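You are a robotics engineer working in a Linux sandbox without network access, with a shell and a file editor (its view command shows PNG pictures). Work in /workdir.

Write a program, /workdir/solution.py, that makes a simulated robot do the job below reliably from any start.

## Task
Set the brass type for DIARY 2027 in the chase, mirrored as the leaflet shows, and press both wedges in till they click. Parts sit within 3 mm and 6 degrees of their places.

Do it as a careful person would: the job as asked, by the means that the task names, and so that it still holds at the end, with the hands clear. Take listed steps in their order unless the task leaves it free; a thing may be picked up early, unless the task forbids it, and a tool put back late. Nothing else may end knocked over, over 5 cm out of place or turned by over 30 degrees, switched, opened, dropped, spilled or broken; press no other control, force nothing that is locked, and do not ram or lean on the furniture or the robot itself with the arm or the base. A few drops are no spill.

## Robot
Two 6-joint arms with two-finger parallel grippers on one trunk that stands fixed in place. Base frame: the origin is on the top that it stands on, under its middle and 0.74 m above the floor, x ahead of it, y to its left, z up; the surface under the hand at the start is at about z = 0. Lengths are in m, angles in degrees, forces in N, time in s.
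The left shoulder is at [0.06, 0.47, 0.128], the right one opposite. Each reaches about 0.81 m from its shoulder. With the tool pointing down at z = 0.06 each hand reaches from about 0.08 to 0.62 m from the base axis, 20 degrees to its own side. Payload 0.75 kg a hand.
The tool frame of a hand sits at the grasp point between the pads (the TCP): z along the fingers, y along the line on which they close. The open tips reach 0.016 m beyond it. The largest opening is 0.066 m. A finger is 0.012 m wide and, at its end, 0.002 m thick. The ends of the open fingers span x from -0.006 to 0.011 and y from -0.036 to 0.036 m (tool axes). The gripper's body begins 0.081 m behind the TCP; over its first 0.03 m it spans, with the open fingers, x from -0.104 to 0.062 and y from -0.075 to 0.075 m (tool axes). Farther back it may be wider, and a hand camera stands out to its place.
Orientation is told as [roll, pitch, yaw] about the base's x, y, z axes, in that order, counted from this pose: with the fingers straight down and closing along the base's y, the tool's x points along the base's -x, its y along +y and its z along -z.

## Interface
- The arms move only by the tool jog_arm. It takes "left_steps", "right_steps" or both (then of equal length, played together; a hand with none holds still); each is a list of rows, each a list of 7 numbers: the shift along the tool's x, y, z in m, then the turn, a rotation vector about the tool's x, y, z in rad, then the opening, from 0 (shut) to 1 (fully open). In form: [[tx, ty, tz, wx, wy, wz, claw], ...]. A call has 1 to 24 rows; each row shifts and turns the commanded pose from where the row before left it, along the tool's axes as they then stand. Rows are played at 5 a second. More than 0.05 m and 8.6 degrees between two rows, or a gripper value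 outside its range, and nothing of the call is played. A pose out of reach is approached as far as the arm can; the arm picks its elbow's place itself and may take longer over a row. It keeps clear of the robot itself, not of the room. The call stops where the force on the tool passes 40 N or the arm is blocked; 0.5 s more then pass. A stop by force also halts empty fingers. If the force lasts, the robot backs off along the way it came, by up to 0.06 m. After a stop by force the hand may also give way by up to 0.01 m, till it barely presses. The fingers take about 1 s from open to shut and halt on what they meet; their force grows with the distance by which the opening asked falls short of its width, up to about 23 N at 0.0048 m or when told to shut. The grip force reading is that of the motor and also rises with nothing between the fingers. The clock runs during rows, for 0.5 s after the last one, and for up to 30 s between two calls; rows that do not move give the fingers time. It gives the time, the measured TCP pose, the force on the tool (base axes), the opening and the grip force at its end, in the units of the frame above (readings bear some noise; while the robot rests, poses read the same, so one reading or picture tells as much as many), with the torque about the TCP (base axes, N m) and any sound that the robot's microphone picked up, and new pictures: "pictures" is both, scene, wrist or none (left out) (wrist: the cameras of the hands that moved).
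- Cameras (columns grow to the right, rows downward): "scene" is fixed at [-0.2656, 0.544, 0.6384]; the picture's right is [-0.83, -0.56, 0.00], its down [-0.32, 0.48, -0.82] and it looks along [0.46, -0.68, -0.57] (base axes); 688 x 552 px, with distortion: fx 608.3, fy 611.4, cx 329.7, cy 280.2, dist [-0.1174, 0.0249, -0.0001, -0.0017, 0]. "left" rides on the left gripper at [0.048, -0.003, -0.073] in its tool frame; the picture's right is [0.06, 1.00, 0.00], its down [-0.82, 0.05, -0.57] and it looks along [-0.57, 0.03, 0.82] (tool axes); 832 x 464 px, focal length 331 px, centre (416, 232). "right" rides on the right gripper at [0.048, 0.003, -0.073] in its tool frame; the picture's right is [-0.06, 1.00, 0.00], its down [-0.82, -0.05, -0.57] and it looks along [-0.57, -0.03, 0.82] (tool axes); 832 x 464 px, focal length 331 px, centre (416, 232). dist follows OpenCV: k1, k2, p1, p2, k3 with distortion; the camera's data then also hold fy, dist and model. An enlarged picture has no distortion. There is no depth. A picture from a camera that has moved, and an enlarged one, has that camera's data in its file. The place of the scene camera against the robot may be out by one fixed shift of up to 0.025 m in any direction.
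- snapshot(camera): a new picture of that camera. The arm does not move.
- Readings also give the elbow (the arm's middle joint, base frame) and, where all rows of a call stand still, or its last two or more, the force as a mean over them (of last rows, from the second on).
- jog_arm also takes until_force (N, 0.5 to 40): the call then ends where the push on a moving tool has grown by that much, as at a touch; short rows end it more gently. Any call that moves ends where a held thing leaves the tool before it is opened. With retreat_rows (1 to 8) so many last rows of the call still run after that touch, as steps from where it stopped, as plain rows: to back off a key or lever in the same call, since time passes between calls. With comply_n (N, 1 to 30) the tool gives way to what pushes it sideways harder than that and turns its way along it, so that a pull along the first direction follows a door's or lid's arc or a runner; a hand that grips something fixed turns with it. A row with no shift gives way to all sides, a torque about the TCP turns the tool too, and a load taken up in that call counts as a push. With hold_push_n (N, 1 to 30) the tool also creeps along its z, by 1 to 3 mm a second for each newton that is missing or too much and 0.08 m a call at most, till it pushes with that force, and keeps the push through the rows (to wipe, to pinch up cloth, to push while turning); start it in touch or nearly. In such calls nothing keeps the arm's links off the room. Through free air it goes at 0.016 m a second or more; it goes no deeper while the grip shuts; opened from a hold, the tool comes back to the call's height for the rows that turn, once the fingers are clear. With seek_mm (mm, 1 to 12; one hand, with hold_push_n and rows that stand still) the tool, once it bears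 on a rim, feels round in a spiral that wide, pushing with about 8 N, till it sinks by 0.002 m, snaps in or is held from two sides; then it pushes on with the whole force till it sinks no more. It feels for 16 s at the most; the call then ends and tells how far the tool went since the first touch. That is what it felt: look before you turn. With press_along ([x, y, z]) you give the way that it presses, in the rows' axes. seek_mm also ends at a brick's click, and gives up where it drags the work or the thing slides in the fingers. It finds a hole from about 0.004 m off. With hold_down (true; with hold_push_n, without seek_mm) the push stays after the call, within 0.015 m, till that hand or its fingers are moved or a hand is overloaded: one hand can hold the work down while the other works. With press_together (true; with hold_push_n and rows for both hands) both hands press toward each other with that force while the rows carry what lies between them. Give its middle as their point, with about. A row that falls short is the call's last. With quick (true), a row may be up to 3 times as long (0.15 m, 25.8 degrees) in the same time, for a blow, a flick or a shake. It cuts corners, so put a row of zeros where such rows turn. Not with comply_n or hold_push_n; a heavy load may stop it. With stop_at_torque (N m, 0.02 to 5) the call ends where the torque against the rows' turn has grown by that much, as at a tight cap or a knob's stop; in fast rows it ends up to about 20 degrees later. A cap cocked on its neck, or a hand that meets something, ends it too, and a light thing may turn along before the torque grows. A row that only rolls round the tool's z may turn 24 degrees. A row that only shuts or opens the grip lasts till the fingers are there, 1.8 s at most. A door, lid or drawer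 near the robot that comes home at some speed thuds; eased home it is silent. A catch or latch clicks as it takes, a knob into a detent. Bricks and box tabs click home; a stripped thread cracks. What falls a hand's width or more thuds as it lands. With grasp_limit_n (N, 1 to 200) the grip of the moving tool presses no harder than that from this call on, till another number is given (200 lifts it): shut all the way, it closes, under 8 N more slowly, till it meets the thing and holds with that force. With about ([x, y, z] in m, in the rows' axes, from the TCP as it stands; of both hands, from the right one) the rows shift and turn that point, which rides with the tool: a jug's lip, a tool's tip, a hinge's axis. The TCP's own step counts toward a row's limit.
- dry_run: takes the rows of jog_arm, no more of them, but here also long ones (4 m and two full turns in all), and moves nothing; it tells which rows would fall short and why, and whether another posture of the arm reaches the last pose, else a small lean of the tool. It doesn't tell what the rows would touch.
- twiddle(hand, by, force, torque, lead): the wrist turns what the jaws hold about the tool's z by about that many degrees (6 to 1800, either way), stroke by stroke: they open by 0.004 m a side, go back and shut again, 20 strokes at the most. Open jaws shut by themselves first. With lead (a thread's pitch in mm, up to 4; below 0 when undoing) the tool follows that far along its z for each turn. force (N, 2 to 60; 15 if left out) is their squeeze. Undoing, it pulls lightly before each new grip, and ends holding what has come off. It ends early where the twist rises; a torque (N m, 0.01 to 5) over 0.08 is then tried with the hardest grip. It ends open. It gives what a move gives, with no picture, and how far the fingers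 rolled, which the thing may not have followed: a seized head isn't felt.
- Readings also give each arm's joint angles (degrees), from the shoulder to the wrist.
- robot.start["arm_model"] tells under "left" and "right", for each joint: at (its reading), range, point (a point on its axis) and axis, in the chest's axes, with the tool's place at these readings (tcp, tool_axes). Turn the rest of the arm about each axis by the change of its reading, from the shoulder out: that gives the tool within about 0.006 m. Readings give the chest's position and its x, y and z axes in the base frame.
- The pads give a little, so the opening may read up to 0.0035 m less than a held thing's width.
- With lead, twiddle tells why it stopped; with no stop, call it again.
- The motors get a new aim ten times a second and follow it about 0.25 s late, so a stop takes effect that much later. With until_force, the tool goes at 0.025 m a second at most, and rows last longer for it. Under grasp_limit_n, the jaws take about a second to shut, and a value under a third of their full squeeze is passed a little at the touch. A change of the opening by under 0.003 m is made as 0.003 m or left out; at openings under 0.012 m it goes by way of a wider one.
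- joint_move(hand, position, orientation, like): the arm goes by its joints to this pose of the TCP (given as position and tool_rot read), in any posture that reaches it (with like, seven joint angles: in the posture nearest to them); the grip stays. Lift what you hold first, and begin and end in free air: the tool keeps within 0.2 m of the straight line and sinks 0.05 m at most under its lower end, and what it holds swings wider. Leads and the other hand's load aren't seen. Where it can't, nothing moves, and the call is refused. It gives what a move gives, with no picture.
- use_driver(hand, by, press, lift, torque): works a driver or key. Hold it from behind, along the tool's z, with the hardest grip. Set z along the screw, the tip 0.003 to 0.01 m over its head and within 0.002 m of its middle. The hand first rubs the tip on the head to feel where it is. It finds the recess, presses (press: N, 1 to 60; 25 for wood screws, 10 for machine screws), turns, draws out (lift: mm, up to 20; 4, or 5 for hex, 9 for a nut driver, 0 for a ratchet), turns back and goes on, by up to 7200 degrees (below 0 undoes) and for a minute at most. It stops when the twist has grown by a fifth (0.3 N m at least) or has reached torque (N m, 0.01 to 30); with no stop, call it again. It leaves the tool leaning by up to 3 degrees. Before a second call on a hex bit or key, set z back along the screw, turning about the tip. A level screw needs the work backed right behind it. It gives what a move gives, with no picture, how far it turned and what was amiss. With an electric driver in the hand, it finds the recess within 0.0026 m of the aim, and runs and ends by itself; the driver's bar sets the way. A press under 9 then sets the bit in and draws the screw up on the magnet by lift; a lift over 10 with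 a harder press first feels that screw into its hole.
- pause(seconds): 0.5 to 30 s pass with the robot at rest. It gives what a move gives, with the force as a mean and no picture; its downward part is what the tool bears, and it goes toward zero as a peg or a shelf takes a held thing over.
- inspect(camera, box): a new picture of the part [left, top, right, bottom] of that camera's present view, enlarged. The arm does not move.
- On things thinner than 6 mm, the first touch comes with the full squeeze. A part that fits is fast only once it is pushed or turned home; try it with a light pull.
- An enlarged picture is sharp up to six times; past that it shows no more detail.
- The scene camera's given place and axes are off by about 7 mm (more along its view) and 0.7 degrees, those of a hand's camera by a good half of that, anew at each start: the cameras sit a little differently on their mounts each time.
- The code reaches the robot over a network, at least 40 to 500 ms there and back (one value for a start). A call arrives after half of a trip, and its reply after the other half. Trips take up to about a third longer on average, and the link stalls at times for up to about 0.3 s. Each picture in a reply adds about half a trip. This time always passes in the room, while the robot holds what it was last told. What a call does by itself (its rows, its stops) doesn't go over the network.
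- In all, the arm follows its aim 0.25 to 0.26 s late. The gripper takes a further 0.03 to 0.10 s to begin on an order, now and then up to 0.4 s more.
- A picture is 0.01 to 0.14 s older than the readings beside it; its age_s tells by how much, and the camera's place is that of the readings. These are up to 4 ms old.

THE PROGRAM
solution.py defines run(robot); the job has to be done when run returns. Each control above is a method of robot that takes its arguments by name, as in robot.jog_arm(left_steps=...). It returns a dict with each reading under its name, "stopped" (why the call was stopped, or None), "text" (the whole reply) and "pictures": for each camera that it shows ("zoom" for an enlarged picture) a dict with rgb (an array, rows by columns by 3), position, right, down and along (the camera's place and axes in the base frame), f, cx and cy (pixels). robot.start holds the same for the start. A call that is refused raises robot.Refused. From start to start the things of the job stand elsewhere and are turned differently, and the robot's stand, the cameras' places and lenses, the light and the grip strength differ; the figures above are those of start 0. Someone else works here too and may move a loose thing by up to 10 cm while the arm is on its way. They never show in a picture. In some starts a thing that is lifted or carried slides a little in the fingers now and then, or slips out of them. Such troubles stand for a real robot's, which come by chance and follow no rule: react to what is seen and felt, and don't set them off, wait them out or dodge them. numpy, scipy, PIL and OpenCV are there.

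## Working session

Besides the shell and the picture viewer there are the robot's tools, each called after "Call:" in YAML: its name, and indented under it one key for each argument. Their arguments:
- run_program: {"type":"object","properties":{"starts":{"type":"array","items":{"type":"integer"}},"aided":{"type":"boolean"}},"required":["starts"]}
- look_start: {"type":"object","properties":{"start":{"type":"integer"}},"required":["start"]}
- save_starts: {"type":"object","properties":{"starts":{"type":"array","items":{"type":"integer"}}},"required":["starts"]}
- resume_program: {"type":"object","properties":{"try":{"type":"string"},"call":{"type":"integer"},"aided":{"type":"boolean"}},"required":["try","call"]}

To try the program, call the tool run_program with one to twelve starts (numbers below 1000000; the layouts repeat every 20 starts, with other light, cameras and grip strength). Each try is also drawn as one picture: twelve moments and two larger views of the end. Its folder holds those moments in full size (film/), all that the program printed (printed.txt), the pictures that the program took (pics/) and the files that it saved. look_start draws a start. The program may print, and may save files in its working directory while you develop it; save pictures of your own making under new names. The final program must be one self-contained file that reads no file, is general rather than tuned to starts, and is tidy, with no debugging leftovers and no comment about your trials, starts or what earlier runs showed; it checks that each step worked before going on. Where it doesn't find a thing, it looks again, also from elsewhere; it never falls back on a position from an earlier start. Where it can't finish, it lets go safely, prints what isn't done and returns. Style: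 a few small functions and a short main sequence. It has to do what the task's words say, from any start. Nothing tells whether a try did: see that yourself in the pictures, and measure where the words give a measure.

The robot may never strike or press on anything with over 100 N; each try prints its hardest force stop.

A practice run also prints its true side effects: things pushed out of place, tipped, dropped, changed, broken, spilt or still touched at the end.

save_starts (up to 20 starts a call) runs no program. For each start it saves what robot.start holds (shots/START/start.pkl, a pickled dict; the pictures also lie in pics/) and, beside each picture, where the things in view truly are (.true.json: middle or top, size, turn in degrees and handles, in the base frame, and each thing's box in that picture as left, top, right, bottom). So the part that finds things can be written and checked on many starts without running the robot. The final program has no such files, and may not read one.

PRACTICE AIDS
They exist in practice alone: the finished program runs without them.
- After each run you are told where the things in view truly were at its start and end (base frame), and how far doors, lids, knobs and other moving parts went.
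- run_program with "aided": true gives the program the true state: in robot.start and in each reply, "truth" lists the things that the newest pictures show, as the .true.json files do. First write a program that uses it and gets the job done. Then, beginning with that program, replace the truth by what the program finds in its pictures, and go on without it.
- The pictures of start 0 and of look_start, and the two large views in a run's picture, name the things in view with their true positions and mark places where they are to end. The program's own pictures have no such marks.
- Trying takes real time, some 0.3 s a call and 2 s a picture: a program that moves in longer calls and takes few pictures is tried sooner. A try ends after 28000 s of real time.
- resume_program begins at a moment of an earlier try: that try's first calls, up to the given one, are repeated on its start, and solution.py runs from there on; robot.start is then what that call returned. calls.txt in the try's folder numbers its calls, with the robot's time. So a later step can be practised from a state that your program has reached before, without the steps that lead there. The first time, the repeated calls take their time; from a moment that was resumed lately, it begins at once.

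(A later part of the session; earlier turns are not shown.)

```bash
cd /workdir; f=runs/024_start70/notes.txt; n=$(grep -n DROP $f | tail -1 | cut -d: -f1); tail -n +$n $f | grep -v "^   \(chase\|odd\|TEXT\)" | cut -c1-135 | head -90; echo; grep -E "DROP|fished" $f | cut -c1-120
```

```text
DROP wedge [  12.4   -9.5   91.7    8.9   -0.3 -179.6] 317
TROUBLE test drop 2620 2867
   fished wedge [  12.2   -5.6   31.1 -179.8   30.1   90.1] 0.054 0.013 [ 0.4 -1.  -1.2 -0.2  0.2 -0.2]
   held 320 0.02 0.11 38 [-3.6  0.2  0.9 -0.1 -8.6 -0. ] 0.013
   fished wedge [ 24.8 -21.   38.  179.8   0.2  -0. ] 0.054 0.0 [-1.2 -1.9 -2.2 -0.2 -0.   0.1]
   fished wedge [ 23.5 -22.9  37.3 179.8   0.1  -0. ] 0.054 0.0 [ 0.7 -0.8 -1.8 -0.1 -0.2  0.2]
   fished wedge [ 22.7 -23.1  37.1 179.8   0.1  -0. ] 0.054 0.0 [ 0.7 -1.1 -1.3 -0.1 -0.2  0.1]
   fished wedge [ 23.1 -23.5  37.1 180.    0.2  60. ] 0.054 0.0 [ 1.  -0.5 -1.5 -0.  -0.1  0.5]
   fished wedge [ 22.  -20.6  37.7 179.9   0.   -0. ] 0.054 0.0 [-0.6 -0.2 -2.8 -0.1  0.2 -0.2]
   examine wedge 332 [16.6 13.2  3.9  3.5  1.6] [0.44 0.33 0.24 0.24 0.22] [ 300.5 -129.5   12.6    0.3    0.4  150.6]
   examine wedge 333 [39.  17.2  9.8  6.2 -2.9] [0.45 0.33 0.27 0.24 0.22] [ 301.9 -131.2   12.5   -0.9    1.1  150.8]
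wedge right [ 301.9 -131.2   12.5   -0.9    1.1  150.8] seat [-0.05  0.05 -1.  ] 3105
   hover 334 0.61 [-1.2  1.6  0.6 -0.5  1.1  0. ]
   gripped 0.0238 [-0.2  0.   0.8  0.  -0.   0. ]
   held 335 0.52 0.58 38 [ 1.  -0.  -1.4  0.   0.6  0.2] 0.0238
   held 336 0.65 0.65 38 [ 0.1  0.  -0.2 -0.1  0.1 -0. ] 0.0238
   held 337 0.62 0.62 38 [ 0.  -0.   0.   0.   0.2  0. ] 0.0238
   held 338 0.35 0.48 52 [ 0.4 -0.2 -0.4  0.7  2.4 -0.3] 0.0238
   error [-2.19  0.81  6.08  0.79 -1.54  0.68]
   held 339 0.44 0.47 52 [ 0.2 -0.1 -0.8  0.9  1.  -0.7] 0.0241
   error [-1.59  0.21  6.1   1.05 -0.12  0.47]
   held 340 0.16 0.48 49 [-0.6  0.1 -4.2  0.4  0.7  0.4] 0.0241
   error [-0.87  0.34  6.2   0.27 -0.5  -0.18]
   lower -1 [4.  9.7] [-0.8 -3.2 11.7 -9.4 -0.   0.2] [ 0.05  1.56 26.3 ]
   lower -1 [4.  8.2] [-1.2 -2.9 11.5 -9.4  0.1 -0. ] [-1.38  0.36 35.69]
   lower -1 [4.  6.7] [-1.8 -3.  11.4 -9.3  0.3 -0.1] [-0.24 -1.02 37.18]
   lower -1 [-2.   9.7] [-2.  -3.  11.6 -9.5 -0.   0.5] [-5.33 -3.03 23.  ]
   lower -1 [-0.7  5. ] [-1.6 -3.3 11.2 -6.7  0.4  0.2] [-1.34  4.87 18.64]
   held 341 0.03 0.28 45 [-3.3 -0.1 -2.3  0.5 -8.  -1. ] 0.0241
   held 342 0.37 0.37 19 [-0.1  0.  -0.   0.1 -0.  -0.2] 0.0241
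   held 343 0.35 0.35 20 [-0.   0.   0.  -0.  -0.1 -0. ] 0.0241
   error [-0.69  0.3  -0.03  0.17  0.27  0.28]
   lower -1 [4.  9.7] [-1.7 -2.  13.9 -8.8  0.5 -0.2] [ 0.33 -2.35 18.09]
   lower -1 [4.  8.2] [-2.2 -1.6 13.6 -8.9  0.6 -0.3] [ 0.82 -1.59 22.87]
   lower -1 [4.  6.7] [-2.5 -1.6 13.5 -8.9  0.8 -0.3] [-0.26 -1.68 23.43]
   lower -1 [-2.   9.7] [-3.3 -1.3 13.8 -9.2  0.5  0.3] [-4.94 -6.62 15.38]
   lower -1 [-0.7  5. ] [-3.5 -1.5 13.2 -6.5  1.1  0.3] [-0.94  1.99 10.6 ]
   held 344 0.24 0.4 39 [ 1.5 -0.  -7.3  0.3  9.9 -0.1] 0.0241
   held 345 0.35 0.26 28 [-0.   0.   0.3 -0.1 -0.4  0.2] 0.0241
   held 346 0.34 0.18 28 [-0.   0.   0.   0.  -0.1  0.1] 0.0241
   error [-1.77 -0.28  6.12  0.29  0.82 -0.19]
   held 347 0.36 0.19 27 [-0.   0.  -0.   0.   0.   0.1] 0.0238
   error [-1.81 -0.12  6.15 -0.03  0.71  0.03]
TROUBLE the right arm did not get there: stopped in row 3 (right hand): the force on the tool passed its limit at 47 N (the readings ar
   held 348 0.26 0.24 28 [ 0.   0.   0.1 -0.1 -0.1  0.1] 0.0241
   fished wedge [ 21.  -20.4  38.2 179.8   0.1  -0. ] 0.054 0.0 [ 1.  -2.9 -3.7 -0.7 -0.  -0.1]
   fished wedge [ 22.8 -22.5  37.4 179.8   0.1  -0. ] 0.054 0.0 [ 0.3 -0.7 -2.3 -0.2  0.1 -0.1]
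   fished wedge [ 23.1 -22.5  37.3 179.8   0.1  -0. ] 0.054 0.0 [ 0.3 -0.6 -2.1 -0.3  0.1  0.1]
   fished wedge [ 22.3 -23.6  37.3 179.8   0.1  -0. ] 0.054 0.0 [-0.4 -1.  -2.2 -0.1 -0.1 -0.3]
   fished wedge [ 21.8 -23.5  37.3 179.9   0.1  -0. ] 0.054 0.0 [ 1.1 -1.6 -3.2 -0.4 -0.1 -0.3]
   fished wedge [ 22.6 -22.9  37.2 179.9   0.1  -0. ] 0.054 0.0 [ 1.1 -1.5 -1.2 -0.2  0.2  0.1]
   examine wedge 364 [18.6 12.1  9.   7.3  0.8] [0.53 0.33 0.32 0.3  0.21] [ 299.3 -132.1   13.     0.3    0.4  149.2]
wedge right [ 299.3 -132.1   13.     0.3    0.4  149.2] seat [-0.07  0.04 -1.  ] 3480
   hover 365 0.61 [ 0.6  0.4  0.   0.1 -0.1  0. ]
   gripped 0.0238 [-0.7 -0.   0.2  0.  -0.   0. ]
   held 366 0.53 0.57 38 [ 0.8  0.  -0.7 -0.2  0.6  0.1] 0.0238
   held 367 0.59 0.6 38 [ 0.   0.  -0.1 -0.   0.3 -0.1] 0.0238
   held 368 0.55 0.53 38 [ 0.  -0.  -0.  -0.   0.1 -0.1] 0.0238
   held 369 0.34 0.46 52 [ 0.3 -0.2 -0.3  0.6  2.  -0.2] 0.0238
   error [-0.87 -0.28  5.97  0.62 -1.27  0.64]
   held 370 0.42 0.48 52 [ 0.3 -0.1 -0.6  0.9  1.5 -0.4] 0.0238
   error [-1.72  0.19  5.95  1.12 -0.61  0.5 ]
   held 371 0.46 0.48 51 [-0.1  0.  -1.4  0.4  0.9  0.2] 0.0241
   error [-1.58  0.9   6.12  0.48 -0.41 -0.08]
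   lower -1 [4.  9.7] [-2.2 -3.5  8.1 -9.3 -0.   0.1] [-1.18  1.6  24.66]
   lower -1 [-2.   9.7] [ 1.2  1.9  8.  -8.8 -0.7  0.7] [-3.04 -2.19  4.19]
   lower -1 [-0.7  5. ] [ 0.4  2.2  7.2 -5.9  0.   0.3] [ 0.53  1.02 16.97]
   lower -1 [0. 3.] [ 0.2  1.8  6.   0.4 -0.   0.4] [-0.44 -0.58 17.62]
   held 372 0.11 0.17 28 [ 2.8  0.   1.7 -0.2 -7.2  0.3] 0.0238
TROUBLE the wedge is not seen between the fingers 2620 3548
   held 373 0.07 0.19 34 [-5.5  0.  -2.5 -0.2 -2.5  0.4] 0.0238
   fished wedge [ 21.4 -20.3  38.3 179.8   0.1  -0. ] 0.054 0.0 [ 4.2 -0.9 -3.6 -0.4 -0.  -0.3]
   fished wedge [ 23.1 -22.6  37.2 179.8   0.1  -0. ] 0.054 0.0 [ 1.  -0.9 -2.2 -0.3 -0.2  0.1]
   fished wedge [ 23.3 -22.6  37.4 179.8   0.1  -0. ] 0.054 0.0 [ 0.7 -1.2 -2.6 -0.4 -0.2  0. ]
   fished wedge [ 20.9 -22.9  37.4 179.9   0.1  -0. ] 0.054 0.0 [-1.  -1.5 -2.8 -0.4  0.2 -0.1]
   fished wedge [ 22.  -23.4  37.3 179.9   0.   -0. ] 0.054 0.0 [ 1.5 -1.9 -2.2 -0.4 -0.1  0.2]
   fished wedge [ 21.  -22.8  37.2 179.8   0.1  -0. ] 0.054 0.0 [ 0.7 -0.1 -2.2  0.  -0.  -0. ]
   examine wedge 389 [19.5 13.2  8.4  8.1  1.5] [0.55 0.34 0.31 0.31 0.22] [ 301.8 -131.2   13.     0.3    0.5  147.2]
wedge right [ 301.8 -131.2   13.     0.3    0.5  147.2] seat [-0.07  0.04 -1.  ] 3785
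   hover 390 0.62 [ 0.3  0.3  0.   0.1  0.  -0.1]
   gripped 0.0238 [-0.8  0.  -0.6  0.  -0.   0. ]
   held 391 0.51 0.6 36 [ 0.5 -0.1 -1.6  0.   1.3 -0. ] 0.0238
   held 392 0.54 0.56 51 [-0.1 -0.   0.   0.1 -0.5 -0. ] 0.0238
   held 393 0.56 0.59 36 [ 0.1  0.  -0.1 -0.   0.4 -0. ] 0.0238
   held 394 0.42 0.47 51 [ 0.3 -0.1 -0.6  0.3  1.   0. ] 0.0238
   error [-0.94 -0.2   6.13  0.51 -0.27  0.54]
   held 395 0.26 0.47 47 [-0.4 -0.  -2.9  0.7  1.4 -0.5] 0.0241
   error [-0.48  0.18  5.8   0.93 -0.88  0.74]
   held 396 0.2 0.38 42 [-0.1  0.  -2.5  0.   1.5  0.2] 0.0241
   error [-0.9   1.13  5.81  0.16 -1.1  -0.23]

DROP D [-46.2  37.3  68.3   9.2  -0.1   0.1] 33
DROP I [   2.8   21.3   65.9   -8.7   -0.1 -180. ] 57
   fished I [  6.2  23.5  23.5 180.    0.1  -0. ] 0.054 0.0245 [ 0.  -0.7 -1.2 -0.  -0.1  0.2]
   fished I [   3.8   20.4   24.8 -179.9   -0.2 -150. ] 0.054 0.0259 [ 1.5 -0.1 -1.2 -0.   0.2 -0.3]
DROP A [ 23.2 -11.3  80.1   8.9  -0.1   0.1] 79
   fished A [ 20.  -22.6  13.6 179.9   0.1 -90. ] 0.054 0.0245 [-0.8  0.1 -1.3  0.1 -0.   0. ]
DROP Y [27.8 26.1 71.1  8.6 -0.3 -0. ] 107
   fished Y [ 27.8  29.9  38.2 179.8   0.  -30. ] 0.054 0.031 [-0.1 -0.2 -1.4  0.   0.1  0.1]
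DROP 2 [40.8  5.1 85.7 -9.  -0.3 -0.1] 126
   fished 2 [  42.5  -25.4   25.7  179.9   -0.3 -120. ] 0.054 0.0166 [-0.5  1.6 -0.8  0.5  0.   0. ]
DROP 0 [29.4 26.6 76.1 -9.  -0.  -0.3] 152
   fished 0 [ 20.1  20.7  38.1 180.    0.2  30. ] 0.054 0.0245 [-0.3 -0.8 -0.4  0.1  0.1 -0.4]
DROP 2 [55.3  4.6 70.2 -9.1  0.2 -0.4] 174
DROP 7 [ 25.  -38.4  90.    8.8   0.1   0.3] 211
DROP wedge [14.9 38.2 83.3 -8.9 -0.2 -0.1] 267
   fished wedge [ 30.6  58.5   3.8 180.   -0.  -90. ] 0.054 0.013 [ 0.1 -0.1 -1.7  0.   0.3 -0. ]
DROP wedge [  12.4   -9.5   91.7    8.9   -0.3 -179.6] 317
   fished wedge [  12.2   -5.6   31.1 -179.8   30.1   90.1] 0.054 0.013 [ 0.4 -1.  -1.2 -0.2  0.2 -0.2]
   fished wedge [ 24.8 -21.   38.  179.8   0.2  -0. ] 0.054 0.0 [-1.2 -1.9 -2.2 -0.2 -0.   0.1]
   fished wedge [ 23.5 -22.9  37.3 179.8   0.1  -0. ] 0.054 0.0 [ 0.7 -0.8 -1.8 -0.1 -0.2  0.2]
   fished wedge [ 22.7 -23.1  37.1 179.8   0.1  -0. ] 0.054 0.0 [ 0.7 -1.1 -1.3 -0.1 -0.2  0.1]
   fished wedge [ 23.1 -23.5  37.1 180.    0.2  60. ] 0.054 0.0 [ 1.  -0.5 -1.5 -0.  -0.1  0.5]
   fished wedge [ 22.  -20.6  37.7 179.9   0.   -0. ] 0.054 0.0 [-0.6 -0.2 -2.8 -0.1  0.2 -0.2]
   fished wedge [ 21.  -20.4  38.2 179.8   0.1  -0. ] 0.054 0.0 [ 1.  -2.9 -3.7 -0.7 -0.  -0.1]
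   fished wedge [ 22.8 -22.5  37.4 179.8   0.1  -0. ] 0.054 0.0 [ 0.3 -0.7 -2.3 -0.2  0.1 -0.1]
   fished wedge [ 23.1 -22.5  37.3 179.8   0.1  -0. ] 0.054 0.0 [ 0.3 -0.6 -2.1 -0.3  0.1  0.1]
   fished wedge [ 22.3 -23.6  37.3 179.8   0.1  -0. ] 0.054 0.0 [-0.4 -1.  -2.2 -0.1 -0.1 -0.3]
   fished wedge [ 21.8 -23.5  37.3 179.9   0.1  -0. ] 0.054 0.0 [ 1.1 -1.6 -3.2 -0.4 -0.1 -0.3]
   fished wedge [ 22.6 -22.9  37.2 179.9   0.1  -0. ] 0.054 0.0 [ 1.1 -1.5 -1.2 -0.2  0.2  0.1]
   fished wedge [ 21.4 -20.3  38.3 179.8   0.1  -0. ] 0.054 0.0 [ 4.2 -0.9 -3.6 -0.4 -0.  -0.3]
   fished wedge [ 23.1 -22.6  37.2 179.8   0.1  -0. ] 0.054 0.0 [ 1.  -0.9 -2.2 -0.3 -0.2  0.1]
   fished wedge [ 23.3 -22.6  37.4 179.8   0.1  -0. ] 0.054 0.0 [ 0.7 -1.2 -2.6 -0.4 -0.2  0. ]
   fished wedge [ 20.9 -22.9  37.4 179.9   0.1  -0. ] 0.054 0.0 [-1.  -1.5 -2.8 -0.4  0.2 -0.1]
   fished wedge [ 22.  -23.4  37.3 179.9   0.   -0. ] 0.054 0.0 [ 1.5 -1.9 -2.2 -0.4 -0.1  0.2]
   fished wedge [ 21.  -22.8  37.2 179.8   0.1  -0. ] 0.054 0.0 [ 0.7 -0.1 -2.2  0.  -0.  -0. ]
   fished wedge [ 20.8 -20.2  38.5 179.8   0.1  -0. ] 0.054 0.0 [ 0.1 -1.8 -3.  -0.4 -0.2  0.2]
   fished wedge [ 23.3 -22.6  37.4 179.8   0.1  -0. ] 0.054 0.0 [ 0.3 -1.2 -3.8 -0.3  0.3 -0.2]
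   fished wedge [ 23.5 -22.6  37.4 179.8   0.1  -0. ] 0.054 0.0 [-0.7 -1.5 -1.8 -0.1  0.2 -0. ]
   fished wedge [ 23.2 -22.7  37.2 179.9   0.1  -0. ] 0.054 0.0 [-1.3 -2.  -2.8 -0.3  0.4 -0.1]
   fished wedge [ 21.  -23.   37.2 179.9   0.   -0. ] 0.054 0.0 [-0.4  0.1 -2.3 -0.2  0.2 -0. ]
   fished wedge [ 20.2 -22.7  37.3 179.9   0.   -0. ] 0.054 0.0 [-1.4  0.2 -1.  -0.1  0.1 -0.3]
   fished wedge [ 15.5 -22.6  37.6 179.9   0.   -0. ] 0.054 0.0 [-0.3 -0.9 -2.2 -0.3 -0.2  0.3]
   fished wedge [ 23.5 -22.5  37.2 179.8   0.1  -0. ] 0.054 0.0 [-0.8 -0.6 -1.5 -0.2  0.1  0.1]
   fished wedge [ 23.4 -22.8  37.3 179.8   0.1  -0. ] 0.054 0.0 [ 0.6 -0.3 -2.1  0.   0.2  0.1]
   fished wedge [ 22.9 -22.8  37.  179.9   0.1  -0. ] 0.054 0.0 [ 1.2 -1.  -1.9 -0.3 -0.2 -0.4]
   fished wedge [ 21.2 -22.9  37.2 179.8   0.   -0. ] 0.054 0.0 [ 0.5 -1.1 -2.2 -0.3  0.1 -0.1]
   fished wedge [ 21.1 -23.   37.1 179.9   0.   -0. ] 0.054 0.0 [ 0.1 -0.6 -2.4 -0.2  0.1 -0.3]
   fished wedge [ 22.7 -19.4  38.2 179.9   0.1  -0. ] 0.054 0.0 [-0.3 -0.9 -1.6 -0.3  0.1  0. ]
   fished wedge [ 23.2 -22.6  37.6 179.8   0.1  -0. ] 0.054 0.0 [ 1.1 -1.3 -3.1 -0.3  0.1  0.3]
   fished wedge [ 23.1 -22.7  37.5 179.8   0.1  -0. ] 0.054 0.0 [ 0.4 -0.4 -1.9 -0.1 -0.4 -0.3]
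   fished wedge [ 21.  -23.   37.2 179.9   0.1  -0. ] 0.054 0.0 [-0.9 -1.1 -2.5 -0.3  0.2  0.1]
   fished wedge [ 20.9 -23.1  37.1 179.9   0.1  -0. ] 0.054 0.0 [-0.1 -1.6 -1.6 -0.3 -0.1 -0.1]
   fished wedge [ 20.9 -22.7  37.5 179.9   0.1  -0. ] 0.054 0.0 [-0.  -0.7 -3.1 -0.1  0.4 -0.2]
   fished wedge [  3.5 -21.1  37.  179.9   0.1  -0. ] 0.054 0.0 [ 0.3 -1.7 -2.2  0.   0.2 -0. ]
   fished wedge [ 20.  -19.8  37.7 179.8   0.2  -0. ] 0.054 0.0 [-0.4 -0.9 -1.1  0.   0.3 -0.5]
   fished wedge [ 18.9 -19.9  37.6 179.8   0.3  -0. ] 0.054 0.0 [ 0.5 -0.3 -0.9 -0.2 -0.1 -0.1]
   fished wedge [ 18.4 -20.   37.5 179.9   0.2  -0. ] 0.054 0.0 [ 0.8 -0.9 -2.6 -0.1 -0.  -0.1]
   fished wedge [ 18.4 -20.   37.4 179.9   0.1  -0. ] 0.054 0.0 [ 0.9 -0.8 -1.5 -0.3 -0.2  0.3]
   fished wedge [ 17.9 -20.   37.2 179.9   0.1  -0. ] 0.054 0.0 [ 0.3 -0.4 -2.2 -0.2  0.1  0.5]
```

```bash
cd /workdir && f=runs/024_start74/notes.txt; n=$(grep -n DROP $f | tail -1 | cut -d: -f1); tail -n +$n $f | grep -v "^   \(chase\|TEXT\|gripped\)" | awk '/odd/{printf "%s:%s ",$2,$3;next}{print}' | cut -c1-150 | head -44
```

```text
DROP 2 [-22.7   7.4  76.6  -9.    0.   -0.3] 160
TROUBLE test drop 758 1180
161:0.6 162:0.85    fished 2 [ -28.1  -21.6   13.8 -179.9   -0.1   90. ] 0.04 0.0166 [ 0.4  0.5 -0.8 -0.2 -0.4  0.4]
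   held 163 0.01 0.03 36 [-1.3  0.  -0.1  0.  -3.4 -0.1] 0.0166
164:0.05 165:0.08    examine 2 167 [ 5.4  4.5 -0.3 -1.8 -2.2] [0.31 0.31 0.17 0.14 0.14] [ 122.6  -84.5   12.1 -180.     0.1   93.2]
   examine 2 168 [ 9.3  8.9  0.3 -3.  -7.3] [0.31 0.31 0.17 0.17 0.14] [ 122.6  -84.5   12.1 -180.     0.1   93.2]
   examine 2 169 [ 12.   11.5  -2.4  -4.6 -13.1] [0.31 0.31 0.17 0.17 0.14] [122.6 -84.5  12.1 180.   -0.1 -86.8]
   examine 2 170 [ 16.6  16.2  -4.9  -5.7 -16.9] [0.33 0.31 0.17 0.16 0.14] [123.2 -84.8  11.2 179.9   0.1 -86.8]
2 right [123.2 -84.8  11.2 179.9   0.1 -86.8] stop [-0.71 -0.04 -0.71] 1275
   hover 171 0.38 [-0.6 -1.   0.1  0.1  0.1 -0.2]
   held 172 0.27 0.39 24 [-0.3  0.  -1.1  0.2  2.2 -0.1] 0.0166
   held 173 0.3 0.42 24 [ 0.9 -0.  -0.6  0.1 -1.4  0.1] 0.0166
174:0.04 175:0.06    examine 2 177 [ 4.8  3.4  0.2 -0.4 -2.8] [0.24 0.27 0.12 0.1  0.13] [225.1 -59.3  13.7  90.2   0.2 120. ]
   examine 2 178 [26.1 16.8  4.9  2.8 -3.7] [0.33 0.2  0.11 0.09 0.09] [225.6 -59.3  13.  -89.5  -0.1 -59.8]
2 right [225.6 -59.3  13.  -89.5  -0.1 -59.8] stop [ 0.01  0.   -1.  ] 1332
   hover 179 0.23 [-0.5 -0.2  0.7 -0.1  0.2  0.5]
   held 180 0.15 0.35 21 [-1.3  0.  -1.   0.2  0.8 -0. ] 0.0224
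   held 181 0.32 0.32 21 [ 0.  -0.  -0.1  0.1  0.1  0.1] 0.0224
182:0.06 183:0.07    examine 2 185 [23.5 14.   7.3  6.2  3.6] [0.35 0.21 0.12 0.16 0.29] [225.3 -60.3  12.6 -89.8   0.1 150.2]
2 right [225.3 -60.3  12.6 -89.8   0.1 150.2] stop [ 0. -0. -1.] 1374
   hover 186 0.25 [0.4 0.4 0.8 0.3 0.2 0.2]
   held 187 0.32 0.36 23 [ 0.3 -0.   0.   0.2  0.   0.1] 0.0224
   held 188 0.33 0.36 23 [ 0.1 -0.  -0.1  0.1 -0.   0.1] 0.0224
189:0.06 190:0.08    examine 2 192 [23.9 13.4  7.7  3.7  3.5] [0.36 0.21 0.13 0.3  0.29] [224.5 -60.4  12.6 -89.8   0.2 150. ]
2 right [224.5 -60.4  12.6 -89.8   0.2 150. ] stop [ 0. -0. -1.] 1412
   hover 193 0.25 [0.2 1.  1.2 0.2 0.3 0.1]
   held 194 0.3 0.34 23 [-0.7 -0.2 -0.  -0.1 -0.1 -0. ] 0.0224
   held 195 0.32 0.33 23 [-0.1 -0.   0.1 -0.1 -0.  -0. ] 0.0224
TROUBLE no grip brings the 2 to its seat 758 1445
197:0.06 198:0.72 199:0.1    examine 2 201 [18.8  7.   3.9  2.5  1.9] [0.28 0.14 0.18 0.24 0.23] [225.2 -60.4  14.5 -90.    0.1 149.5]
2 right [225.2 -60.4  14.5 -90.    0.1 149.5] stop [ 0. -0. -1.] 1466
   hover 202 0.26 [-0.4  0.8 -1.   0.1  0.2  0.7]
   held 203 0.35 0.35 22 [-0.5 -0.2 -0.5 -0.1  0.   0. ] 0.0224
   held 204 0.36 0.36 21 [ 0.  -0.  -0.1 -0.2  0.   0.1] 0.0224
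205:0.06 206:0.08    examine 2 208 [23.4 13.6  7.4  5.8  3.9] [0.35 0.2  0.12 0.17 0.07] [223.6 -60.4  12.6 -89.8   0.1 150.2]
2 right [223.6 -60.4  12.6 -89.8   0.1 150.2] stop [ 0. -0. -1.] 1504
   hover 209 0.23 [0.5 0.6 0.2 0.2 0.3 0.1]
   held 210 0.34 0.34 21 [-0.2 -0.3 -0.5 -0.2  0.1  0. ] 0.0224
   held 211 0.38 0.38 21 [ 0.1  0.  -0.1 -0.2 -0.  -0. ] 0.0224
212:0.07 213:0.09    examine 2 215 [23.4 13.2  6.8  3.2  3.1] [0.35 0.2  0.12 0.28 0.28] [224.1 -60.6  12.7 -89.8   0.2 150.6]
2 right [224.1 -60.6  12.7 -89.8   0.2 150.6] stop [ 0. -0. -1.] 1548
   hover 216 0.25 [0.1 0.9 0.8 0.2 0.3 0.3]
   held 217 0.34 0.35 22 [-0.6 -0.  -0.6  0.1  0.1  0.1] 0.0224
   held 218 0.33 0.34 22 [ 0.1 -0.  -0.1  0.1 -0.   0.1] 0.0224
```

```bash
cd /workdir && ls && ls parts dev && wc -l parts/*.py && cat dev/build.py
```

```text
dev
lay.py
parts
pics
runs
shots
solution.py
start0
dev:
an1.py
an10.py
an11.py
an12.py
an13.py
an2.py
an3.py
an4.py
an5.py
an6.py
an7.py
an8.py
an9.py
base0.py
base1.py
build.py
calib.pkl
chasefits.pkl
chasefits2.pkl
ed.py
glyphims.pkl
glyphs.pkl
kin0.py
lo.py
load.py
logging.inc
ls.py
m.py
m2.py
mkglyphs.py
mkstate.py
p_back.py
p_drop.py
p_dry.py
p_dry2.py
p_exam.py
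p_press.py
p_ramp.py
p_steer.py
p_survey.py
parts_v1
parts_v2
parts_v3
parts_v4
parts_v5
plot.py
selfhits.pkl
state.inc
t1.py
t10.py
t11.py
t12.py
t13.py
t14.py
t15.py
t16.py
t17.py
t18.py
t19.py
t2.py
t20.py
t21.py
t22.py
t23.py
t24.py
t25.py
t26.py
t27.py
t28.py
t29.py
t3.py
t30.py
t31.py
t32.py
t33.py
t34.py
t35.py
t36.py
t37.py
t38.py
t39.py
t4.py
t40.py
t41.py
t5.py
t6.py
t7.py
t8.py
t9.py
v.py
vis0.py
w.py

parts:
00_head.py
10_geometry.py
15_faces.py
20_shapes.py
30_fit.py
40_kinematics.py
45_room.py
50_arm.py
60_chase.py
62_plan_view.py
64_pieces.py
70_bench.py
72_examine.py
80_plan.py
85_handle.py
87_fallen.py
90_main.py
   13 parts/00_head.py
   63 parts/10_geometry.py
   34 parts/15_faces.py
  108 parts/20_shapes.py
  131 parts/30_fit.py
   51 parts/40_kinematics.py
  109 parts/45_room.py
  189 parts/50_arm.py
   75 parts/60_chase.py
   53 parts/62_plan_view.py
  134 parts/64_pieces.py
  185 parts/70_bench.py
  135 parts/72_examine.py
  121 parts/80_plan.py
  276 parts/85_handle.py
   99 parts/87_fallen.py
  134 parts/90_main.py
 1910 total
import glob,re,sys
src=''.join(open(f).read() for f in sorted(glob.glob('/workdir/parts/*.py')))
if not sys.argv[1:]: src=re.sub(r'(?m)^ *note\(.*\n','',src)
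for extra in sys.argv[1:]: src+='\n\n'+open(extra).read()
open('/workdir/solution.py','w').write(src)
compile(src,'solution.py','exec'); print(len(src.splitlines()),'lines')
```

```bash
cd /workdir && cat parts/00_head.py parts/10_geometry.py && cut -c1-200 parts/15_faces.py && cat parts/20_shapes.py parts/30_fit.py parts/40_kinematics.py
```

```text
"""Sets DIARY 2027 in the chase and locks both lines with their wedges."""
import collections
import contextlib
import functools
import itertools
from types import SimpleNamespace

import cv2
import numpy as np
from numpy.linalg import norm
from scipy.optimize import least_squares
from scipy.spatial import ConvexHull
from scipy.spatial.transform import Rotation


# ---------------------------------------------------------------- geometry

MM = 1e-3
DEG = np.pi / 180
X, Y, Z = np.eye(3)


def pose(rotation=np.eye(3), position=(0, 0, 0)):
    matrix = np.zeros(np.shape(rotation)[:-2] + (4, 4))
    matrix[..., :3, :3], matrix[..., :3, 3], matrix[..., 3, 3] = rotation, position, 1
    return matrix


def rotation_of(vector):
    return cv2.Rodrigues(np.asarray(vector, float))[0]


def vector_of(matrix):
    return Rotation.from_matrix(matrix[:3, :3]).as_rotvec()


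def shift(x=0.0, y=0.0, z=0.0):
    return pose(position=(x, y, z))


def turn(axis, angle):
    return pose(rotation_of(axis * angle))


def inverse(matrix):
    return np.linalg.inv(matrix)


def apply(matrix, points):
    return np.asarray(points) @ matrix[:3, :3].T + matrix[:3, 3]


def nudge(matrix, step):
    """Shifts a pose by step[:3] and turns it about its own origin by step[3:]."""
    return pose(rotation_of(step[3:]) @ matrix[:3, :3], matrix[:3, 3] + step[:3])


def step_between(a, b):
    return np.r_[b[:3, 3] - a[:3, 3], vector_of(b @ inverse(a))]


def gap_between(a, b):
    step = step_between(a, b)
    return norm(step[:3]), norm(step[3:])


def unit(vectors):
    return vectors / np.maximum(norm(vectors, axis=-1, keepdims=True), 1e-12)


def heading(matrix):
    return np.arctan2(matrix[1, 0], matrix[0, 0])


def corners(low, high):
    return np.array(list(itertools.product(*zip(low, high))))


# ---------------------------------------------------------------- the type faces

# Outlines of the mirrored faces in tenths of a millimetre; a slash begins a counter.
FACES = {
    "D": "91,93 1,93 -23,91 -48,84 -60,77 -71,68 -81,54 -87,35 -91,16 -91,-11 -88,-30 -84,-47 -77,-60 -65,-74 "
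         "-50,-84 -24,-92 -1,-93 91,-93 90,-83 68,-79 67,-73 68,79 91,83 / 25,79 24,-77 5,-78 -13,-77 -27,-70 "
         "-34,-62 -41,-48 -47,-17 -47,11 -42,35 -34,57 -21,70 -4,77",
    "I": "-40,93 -40,83 -19,80 -19,-79 -40,-83 -40,-93 40,-93 40,-83 19,-79 19,79 40,83 40,93",
    "A": "-18,93 -78,-78 -91,-83 -91,-93 -16,-93 -16,-83 -35,-79 -19,-31 43,-31 61,-80 39,-83 39,-93 91,-93 91,-83 "
         "78,-79 18,93 / 12,65 39,-15 -12,-16",
    "R": "91,93 49,93 -10,93 -33,87 -43,82 -53,74 -59,64 -63,48 -62,29 -60,19 -57,12 -48,0 -29,-11 -63,-64 -72,-77 "
         "-91,-83 -91,-93 -37,-93 10,-15 28,-15 29,-79 8,-83 8,-93 89,-93 88,-83 69,-79 69,78 90,82 / -11,73 6,78 "
         "29,77 29,1 -1,2 -12,6 -18,13 -21,22 -23,34 -22,57 -18,67",
    "Y": "-86,93 -85,83 -69,80 -62,66 -58,57 -55,51 -21,-20 -21,-79 -48,-83 -47,-93 43,-93 43,-83 17,-79 17,-20 "
         "67,79 85,83 86,93 1,93 1,83 22,80 -14,2 -50,79 -30,83 -29,93",
    "2": "66,88 24,93 -12,92 -35,87 -48,81 -61,71 -68,57 -69,41 -66,25 -58,10 -43,-5 39,-62 -73,-62 -74,-93 73,-93 "
         "74,-67 17,-21 -3,-2 -14,17 -18,31 -19,43 -18,56 -12,69 -2,76 10,80 28,79 42,74 50,49 66,45",
    "0": "0,93 -16,92 -31,87 -44,80 -55,70 -63,57 -69,38 -74,5 -71,-28 -66,-48 -60,-63 -51,-75 -38,-84 -24,-90 "
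         "-5,-93 17,-91 31,-87 44,-80 55,-70 63,-56 69,-38 74,-5 72,21 69,40 63,57 55,70 45,80 32,88 17,92 / 0,80 "
         "7,79 14,73 20,59 23,29 24,-8 22,-41 18,-65 10,-78 -1,-80 -7,-78 -13,-72 -20,-54 -23,-22 -23,18 -21,45 "
         "-16,67 -8,78",
    "7": "-73,93 -73,82 16,-93 57,-93 -39,63 51,62 59,39 73,39 73,93",
    "E": "-70,93 -70,45 -58,43 -57,51 -54,77 -24,78 16,78 16,10 -29,10 -33,30 -45,30 -45,-28 -33,-27 -29,-6 16,-6 "
         "16,-77 -12,-78 -61,-77 -63,-70 -69,-41 -81,-41 -79,-93 81,-93 81,-83 59,-79 58,80 80,83 81,93",
    "P": "-15,92 -31,90 -47,86 -55,81 -65,74 -71,64 -76,48 -76,27 -71,8 -62,-5 -50,-14 -34,-18 -19,-21 11,-20 11,-79 "
         "-18,-83 -18,-93 73,-93 74,-83 53,-79 53,79 75,82 76,90 / -18,75 -6,77 11,77 11,-4 -9,-4 -18,-1 -26,5 "
         "-31,15 -34,36 -32,57 -27,68",
    "6": "-60,88 -60,45 -45,45 -39,71 -18,80 -4,78 7,71 15,57 22,36 25,14 2,19 -20,20 -41,15 -57,7 -67,-4 -73,-23 "
         "-73,-47 -68,-63 -59,-76 -51,-81 -41,-87 -25,-92 3,-93 17,-91 32,-86 47,-77 56,-67 65,-51 71,-33 73,-11 "
         "73,11 70,30 63,50 54,65 44,74 30,84 14,90 -2,93 -20,93 / 24,0 24,-30 21,-49 16,-65 11,-73 4,-79 -6,-80 "
         "-14,-77 -21,-70 -25,-49 -25,-26 -21,-10 -14,-2 -5,3 9,3",
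}


# ---------------------------------------------------------------- shapes

ANY = np.zeros(3)
DARKER = np.array([-0.4, -0.4, -0.2])
LESS_RED = np.array([-1.0, 1.0, 0.0])
CHASE_HALF = np.array([70.5, 48, 10]) * MM
CHASE_BARS = np.array([(-70.5, -54.5, -48, 48), (54.5, 70.5, -48, 48), (-54.5, 54.5, -48, -36),
                       (-54.5, 54.5, -10, 10), (-54.5, 54.5, 36, 48)]) * MM
SLOT_END, SLOT_SIDE, SLOT_FLOOR, RIM = 54.5 * MM, 23 * MM, 10 * MM, 20 * MM


def edge_rows(a, b, left, right, outline, crease, length, weight=1.0):
    """Cuts an edge into short pieces.

    Seen from outside, the face with the normal `left` lies to the left of a -> b. `outline` and
    `crease` say how the colour changes on leaving that face, when one face or both are in view.
    """
    a, b = np.asarray(a, float), np.asarray(b, float)
    count = max(1, round(norm(b - a) / length))
    along = (b - a) / count
    return [np.r_[a + along * (k + 0.5), along, left, right, outline, crease, weight * min(1, norm(along) / length)]
            for k in range(count)]


def ring(points):
    return zip(points, np.roll(points, -1, 0))


def rectangle(x0, x1, y0, y1, z):
    return np.array([[x0, y0, z], [x1, y0, z], [x1, y1, z], [x0, y1, z]])


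def flat_edges(points, contrast, length, weight=1.0):
    return [row for a, b in ring(points) for row in edge_rows(a, b, Z, Z, contrast, contrast, length, weight)]


def chase_shape():
    """The top of the chase: two end bars, three long bars and the HEAD label."""
    bevel = np.array([1, -1, 1, -1]) * 0.45 * MM
    rows = flat_edges(rectangle(-30, 30, 37, 47, 20.1) * MM, LESS_RED, 5 * MM)
    for bar in CHASE_BARS:
        rows += flat_edges(rectangle(*bar + bevel, RIM), DARKER, 7 * MM)
    return SimpleNamespace(edges=np.array(rows), faint=0.02, slack=0.2 * MM)


def solid_edges(points, outline, crease, length, weight=1.0):
    """The edges of the convex body that has these corners."""
    hull = ConvexHull(points)
    normals = hull.equations[:, :3]
    rows = []
    for face, others in enumerate(hull.neighbors):
        for k, other in enumerate(others):
            if other > face and normals[face] @ normals[other] < 0.999:
                a, b = points[np.delete(hull.simplices[face], k)]
                if np.cross(normals[face], b - a) @ (points[hull.simplices[face, k]] - a) < 0:
                    a, b = b, a
                rows += edge_rows(a, b, normals[face], normals[other], outline, crease, length, weight)
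    return rows


def type_shape(name):
    rings = [np.array([point.split(",") for point in text.split()], float) / 10 for text in FACES[name].split("/")]
    half = np.array([round(np.ptp(rings[0][:, 0]) * 2) / 4 + 1.5, 12.5, 11.5]) * MM
    face, shoulder = 11.5 * MM, 10 * MM
    rows = []
    for a, b in itertools.chain(*[ring(points * MM) for points in rings]):
        wall = unit(np.cross(np.r_[b - a, 0], Z))
        rows += edge_rows(np.r_[a, face], np.r_[b, face], Z, wall, DARKER, DARKER, 3 * MM)
        rows += edge_rows(np.r_[b, shoulder], np.r_[a, shoulder], wall, wall, DARKER, DARKER, 3 * MM, 0.3)
    x, y = half[:2] / MM - [0.3, 0.1]
    body = np.r_[rectangle(-x, x, -y, y, 9.5), rectangle(-x, x, -y, y, -10.7),
                 rectangle(0.8 - x, x - 0.8, 0.8 - y, y - 0.8, -11.5)] * MM
    rows += solid_edges(body, ANY, ANY, 4 * MM, 0.6)
    turns = [0, np.pi] if name in "I0" else [0]
    return SimpleNamespace(edges=np.array(rows), faint=0.03, slack=0.16 * MM, half=half, rings=rings,
                           twins=[turn(Z, angle) for angle in turns], core=(body[4] + 0.4 * MM, body[2] - 0.3 * MM))


def quad_shape():
    half = np.array([12, 12.5, 10]) * MM
    rows = solid_edges(corners(-half, half), ANY, ANY, 4 * MM)
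    return SimpleNamespace(edges=np.array(rows), faint=0.008, slack=0.2 * MM, half=half,
                           twins=[np.eye(4)] + [turn(axis, np.pi) for axis in (X, Y, Z)])


def wedge_shape():
    body = np.r_[rectangle(-7, 7, -12.5, 12.5, 13), rectangle(-7, 7, -12.5, 12.5, -6),
                 rectangle(-3.5, 3.5, -11.65, 11.65, -13)] * MM
    edges = np.array(solid_edges(body, LESS_RED, ANY, 2.5 * MM))
    return SimpleNamespace(edges=edges, faint=0.02, slack=0.12 * MM, half=np.array([7, 12.5, 13]) * MM,
                           twins=[np.eye(4), turn(Z, np.pi)])


def finger_shape(opening):
    """The outline of both fingertips as a hand's camera sees it, about the middle of the tips."""
    outline = np.array([[-14.1, 2.5, -25], [-5.1, 0, 0], [5.1, 0, 0], [5.1, 1.5, 0], [8.9, 10.5, -20]]) * MM
    rows = []
    for side in (1, -1):
        points = (outline + [0, opening / 2 - 0.15 * MM, 0]) * [1, side, 1]
        for a, b, weight in zip(points, points[1:], (0.5, 2, 2, 0.2)):
            rows += edge_rows(a, b, X - Z, X - Z, side * DARKER, side * DARKER, 2 * MM, weight)
    return SimpleNamespace(edges=np.array(rows), faint=0.05, slack=0.1 * MM)


SHAPES = {name: type_shape(name) for name in FACES}
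SHAPES.update(quad=quad_shape(), wedge=wedge_shape(), chase=chase_shape(), brass=SimpleNamespace(half=np.full(3, 13 * MM)))


# ---------------------------------------------------------------- fitting shapes to pictures

class View:
    """A hand camera's picture, its colours as log ratios, and that camera's pose in the base frame."""

    def __init__(self, picture, camera):
        self.rgb, self.f, self.camera = picture["rgb"], picture["f"], camera
        self.centre = np.array([picture["cx"], picture["cy"]]) - 0.5
        self.smooth = cv2.GaussianBlur(self.rgb.astype(np.float32), (0, 0), 0.7)
        self.log = np.log(self.smooth + 20)
        self.free = np.ones(self.rgb.shape[:2], np.uint8)
        ratios = -np.diff(np.log(cv2.GaussianBlur(self.smooth, (0, 0), 0.7) + 8), axis=2)
        neutral = (np.abs(ratios).max(2) < 0.22) & (self.smooth[..., 1] > 65)
        cast = np.median(ratios[neutral][::7], axis=0) if neutral.sum() > 3000 else 0
        self.redness, self.yellowness = np.moveaxis(ratios - cast, 2, 0)
        self.grey = np.maximum(np.abs(self.redness), np.abs(self.yellowness)) < 0.2
        self.brass, self.red = self.yellowness - self.redness > 0.24, self.redness - 0.6 * self.yellowness > 0.42

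    def pixel(self, points):
        """Pixels of points that are given in the camera's frame."""
        return points[..., :2] / np.maximum(points[..., 2:], 1e-4) * self.f + self.centre

    def on_plane(self, pixels, height):
        flat = (np.asarray(pixels, float) - self.centre) / self.f
        rays = np.concatenate([flat, np.ones_like(flat[..., :1])], -1) @ self.camera[:3, :3].T
        eye = self.camera[:3, 3]
        return eye + rays * (height - eye[2]) / np.minimum(rays[..., 2:], -1e-3)

    def shows(self, spot, radius):
        """Tells whether a cube about a point of the base frame is all in the free part of the picture."""
        pixels = self.pixel(apply(inverse(self.camera), spot + corners([-radius] * 3, [radius] * 3)))
        return sample(self.free, np.clip(pixels, -9, 9999), cv2.INTER_NEAREST).all()

    def fill(self, mask, points, value):
        """Paints on a mask the outline round some points of the camera's frame."""
        cv2.fillConvexPoly(mask, cv2.convexHull(self.pixel(points).astype(np.int32)), value)


def sample(image, pixels, mode=cv2.INTER_LINEAR):
    grid = pixels.reshape(len(pixels), -1, 2).astype(np.float32)
    return cv2.remap(image, grid, None, mode).reshape(pixels.shape[:-1] + image.shape[2:])


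def behind(points, box):
    """Tells which points of the camera's frame lie behind a box (pose, low, high)."""
    to_box = inverse(box[0])
    eye = to_box[:3, 3]
    rays = apply(to_box, points) - eye + 1e-12
    crossings = np.array([(box[1] - eye) / rays, (box[2] - eye) / rays])
    enter, leave = crossings.min(0).max(1), crossings.max(0).min(1)
    return (enter < leave) & (enter < 1) & (leave > 0)


def visible_edges(view, shape, place, boxes):
    """Gives the middles, picture tangents, expected contrasts and weights of the edges in view."""
    middle, along, left, right, outline, crease = shape.edges[:, :18].reshape(-1, 6, 3).transpose(1, 0, 2)
    sight = unit(inverse(place)[:3, 3] - middle)
    sees_left, sees_right = (left * sight).sum(1) > 0.03, (right * sight).sum(1) > 0.03
    contrast = np.where((sees_left & sees_right)[:, None], crease, outline * np.where(sees_left, 1, -1)[:, None])
    points = apply(place, middle)
    tangent = view.pixel(apply(place, middle + along / 2)) - view.pixel(apply(place, middle - along / 2))
    keep = (sees_left | sees_right) & (points[:, 2] > 0.02) & (norm(tangent, axis=1) > 0.4)
    keep &= sample(view.free, view.pixel(points), cv2.INTER_NEAREST) > 0
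    for box in list(boxes) + ([(place, *shape.core)] if hasattr(shape, "core") else []):
        keep &= ~behind(points, box)
    return points[keep], tangent[keep], contrast[keep], shape.edges[keep, 18]


def edge_peaks(view, pixels, tangent, normal, contrast, reach, faint):
    """Looks across each edge for the steps in the picture that could be it."""
    pitch = max(0.5, reach / 30)
    across = np.arange(-int(reach / pitch) - 3, int(reach / pitch) + 4) * pitch
    grid = (pixels[:, None, None] + across[:, None, None] * normal[:, None, None]
            + np.linspace(-0.42, 0.42, 7)[:, None] * tangent[:, None, None])
    light = ((sample(view.smooth, grid) + 20) ** 2).mean(2)
    slope = np.gradient(light, pitch, axis=1) / cv2.blur(2 * light, (int(14 / pitch) | 1, 1))
    slope -= 0.7 * cv2.blur(slope, (int(12 / pitch) | 1, 1))
    energy = cv2.GaussianBlur((slope ** 2).mean(2), (int(4 / pitch) | 1, 1), 1 / pitch)
    signed = np.maximum((slope * contrast[:, None]).sum(2), 0)
    response = np.where(contrast.any(1)[:, None], signed, np.sqrt(energy))
    clear = cv2.erode(sample(view.free, grid, cv2.INTER_NEAREST).min(2), np.ones((1, 7), np.uint8))
    before, here, after = response[:, :-2], response[:, 1:-1], response[:, 2:]
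    strength = here / (here + faint) * ((here > before) & (here >= after)) * clear[:, 1:-1]
    offset = across[1:-1] + pitch * 0.5 * (before - after) / np.minimum(before - 2 * here + after, -1e-9)
    best = np.argsort(-strength, axis=1)[:, :5]
    return np.take_along_axis(offset, best, 1), np.take_along_axis(strength, best, 1) ** 2


def consensus(offset, strength, weight, jacobian, prior, pull, reach, floor, tries):
    """Finds, from many starts, the step of the pose that puts most edges on a peak."""
    rng = np.random.default_rng(0)
    spread = np.linalg.inv(prior + jacobian.T @ jacobian / len(jacobian) / (0.35 * reach) ** 2 * 3)
    steps = rng.multivariate_normal(np.zeros(6), spread, tries, method="cholesky")
    steps[0] = 0
    outer = (jacobian[:, :, None] * jacobian[:, None]).reshape(-1, 36)
    for width in np.geomspace(max(0.3 * reach, floor), floor, 7).tolist() + [floor] * 2:
        miss = offset - (steps @ jacobian.T)[..., None]
        fit = strength / (1 + (miss / width) ** 2) ** 2
        pick = fit.argmax(2)
        trust = fit.max(2) * weight / width ** 2
        aim = offset[np.arange(len(offset)), pick]
        information = (trust @ outer).reshape(-1, 6, 6) + prior
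        steps = np.linalg.solve(information, ((trust * aim) @ jacobian + prior @ pull)[..., None])[..., 0]
    support = (fit.max(2) * weight).sum(1)
    best = np.argmax(support - 0.5 * np.einsum("mi,ij,mj->m", steps - pull, prior, steps - pull))
    return steps[best], support[best], information[best]


def fit_shape(view, shape, guess, reach=3 * MM, spread=(10 * MM, 6 * DEG), boxes=(), tries=24):
    """Refines the pose of a shape in the camera's frame until its edges lie on those in the picture."""
    prior = np.diag(1 / np.repeat(spread, 3) ** 2) if np.size(spread) == 2 else spread
    found = SimpleNamespace(pose=guess, score=0.0, seen=0.0, information=prior)
    for reach in (reach, max(reach / 3, 0.8 * MM), 0.6 * MM):
        points, tangent, contrast, weight = visible_edges(view, shape, found.pose, boxes)
        if len(points) < 8:
            found.score = 0.0
            break
        normal = unit(tangent[:, ::-1] * [-1, 1])
        scale = view.f / points[:, 2].mean()
        pixels = max(reach * scale, 3.0)
        offset, strength = edge_peaks(view, view.pixel(points), tangent, normal, contrast, pixels, shape.faint)
        slope = np.c_[normal, -(normal * points[:, :2]).sum(1) / points[:, 2]] * view.f / points[:, 2:]
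        jacobian = np.c_[slope, np.cross(points - found.pose[:3, 3], slope)]
        step, support, found.information = consensus(
            offset, strength, weight, jacobian, prior, step_between(found.pose, guess),
            pixels, max(1.0, shape.slack * scale), tries)
        found.pose, found.score, found.seen = nudge(found.pose, step), support / weight.sum(), weight.sum()
        tries = max(1, tries // 4)
    return found


# ---------------------------------------------------------------- kinematics

UPPER_ARM, KINK, FOREARM, WRIST = np.hypot(0.3, 0.06), np.arctan2(0.06, 0.3), 0.3, 0.1997
JOINT_LOW = np.radians([-150, -95, 31, -110, 14, -168])
JOINT_HIGH = np.radians([150, 66, 168, 110, 121, 168])
JOINT_STIFFNESS = np.array([200, 200, 200, 60, 100, 60])
DOWN = np.diag([-1.0, 1.0, -1.0])
FULL_OPENING = 66 * MM
TIP = shift(3.5 * MM, 0, 15.7 * MM)


def spin(axis, angles):
    """Rotation matrices about one of the three axes, for an array of angles."""
    i, j = (axis + 1) % 3, (axis + 2) % 3
    matrices = np.zeros(np.shape(angles) + (3, 3))
    matrices[..., axis, axis] = 1
    matrices[..., i, i] = matrices[..., j, j] = np.cos(angles)
    matrices[..., j, i] = np.sin(angles)
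    matrices[..., i, j] = -np.sin(angles)
    return matrices


def forward(joints, shoulder):
    """Gives the tool's pose and the elbow's position."""
    q = np.moveaxis(joints, -1, 0)
    elbow = shoulder + (spin(2, q[0]) @ spin(1, q[1] + KINK))[..., 2] * UPPER_ARM
    forearm = spin(2, q[0]) @ spin(1, q[1] + q[2])
    axes = forearm @ spin(2, q[3]) @ spin(1, q[4]) @ spin(2, q[5])
    return pose(axes, elbow + forearm[..., 2] * FOREARM + axes[..., 2] * WRIST), elbow


def backward(tool, shoulder):
    """Gives the joints for a tool pose; out of reach, the elbow comes out straight."""
    x, y, z = np.moveaxis(tool[..., :3, 3] - WRIST * tool[..., :3, 2] - shoulder, -1, 0)
    bend = np.arccos(np.clip((x * x + y * y + z * z - UPPER_ARM ** 2 - FOREARM ** 2) / (2 * UPPER_ARM * FOREARM), -1, 1))
    lean = np.arctan2(np.hypot(x, y), z) - np.arctan2(FOREARM * np.sin(bend), UPPER_ARM + FOREARM * np.cos(bend))
    waist = np.arctan2(y, x)
    m = np.swapaxes(spin(2, waist) @ spin(1, lean + bend), -1, -2) @ tool[..., :3, :3]
    return np.stack([waist, lean - KINK, bend + KINK, np.arctan2(m[..., 1, 2], m[..., 0, 2]),
                     np.arccos(np.clip(m[..., 2, 2], -1, 1)), np.arctan2(m[..., 2, 1], -m[..., 2, 0])], -1)


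def leeway(joints):
    """The angle that is left to the nearest joint limit."""
    return np.minimum(joints - JOINT_LOW, JOINT_HIGH - joints).min(-1)


def eased(count):
    return (1 - np.cos(np.linspace(0, np.pi, count + 1)[1:])) / 2
```

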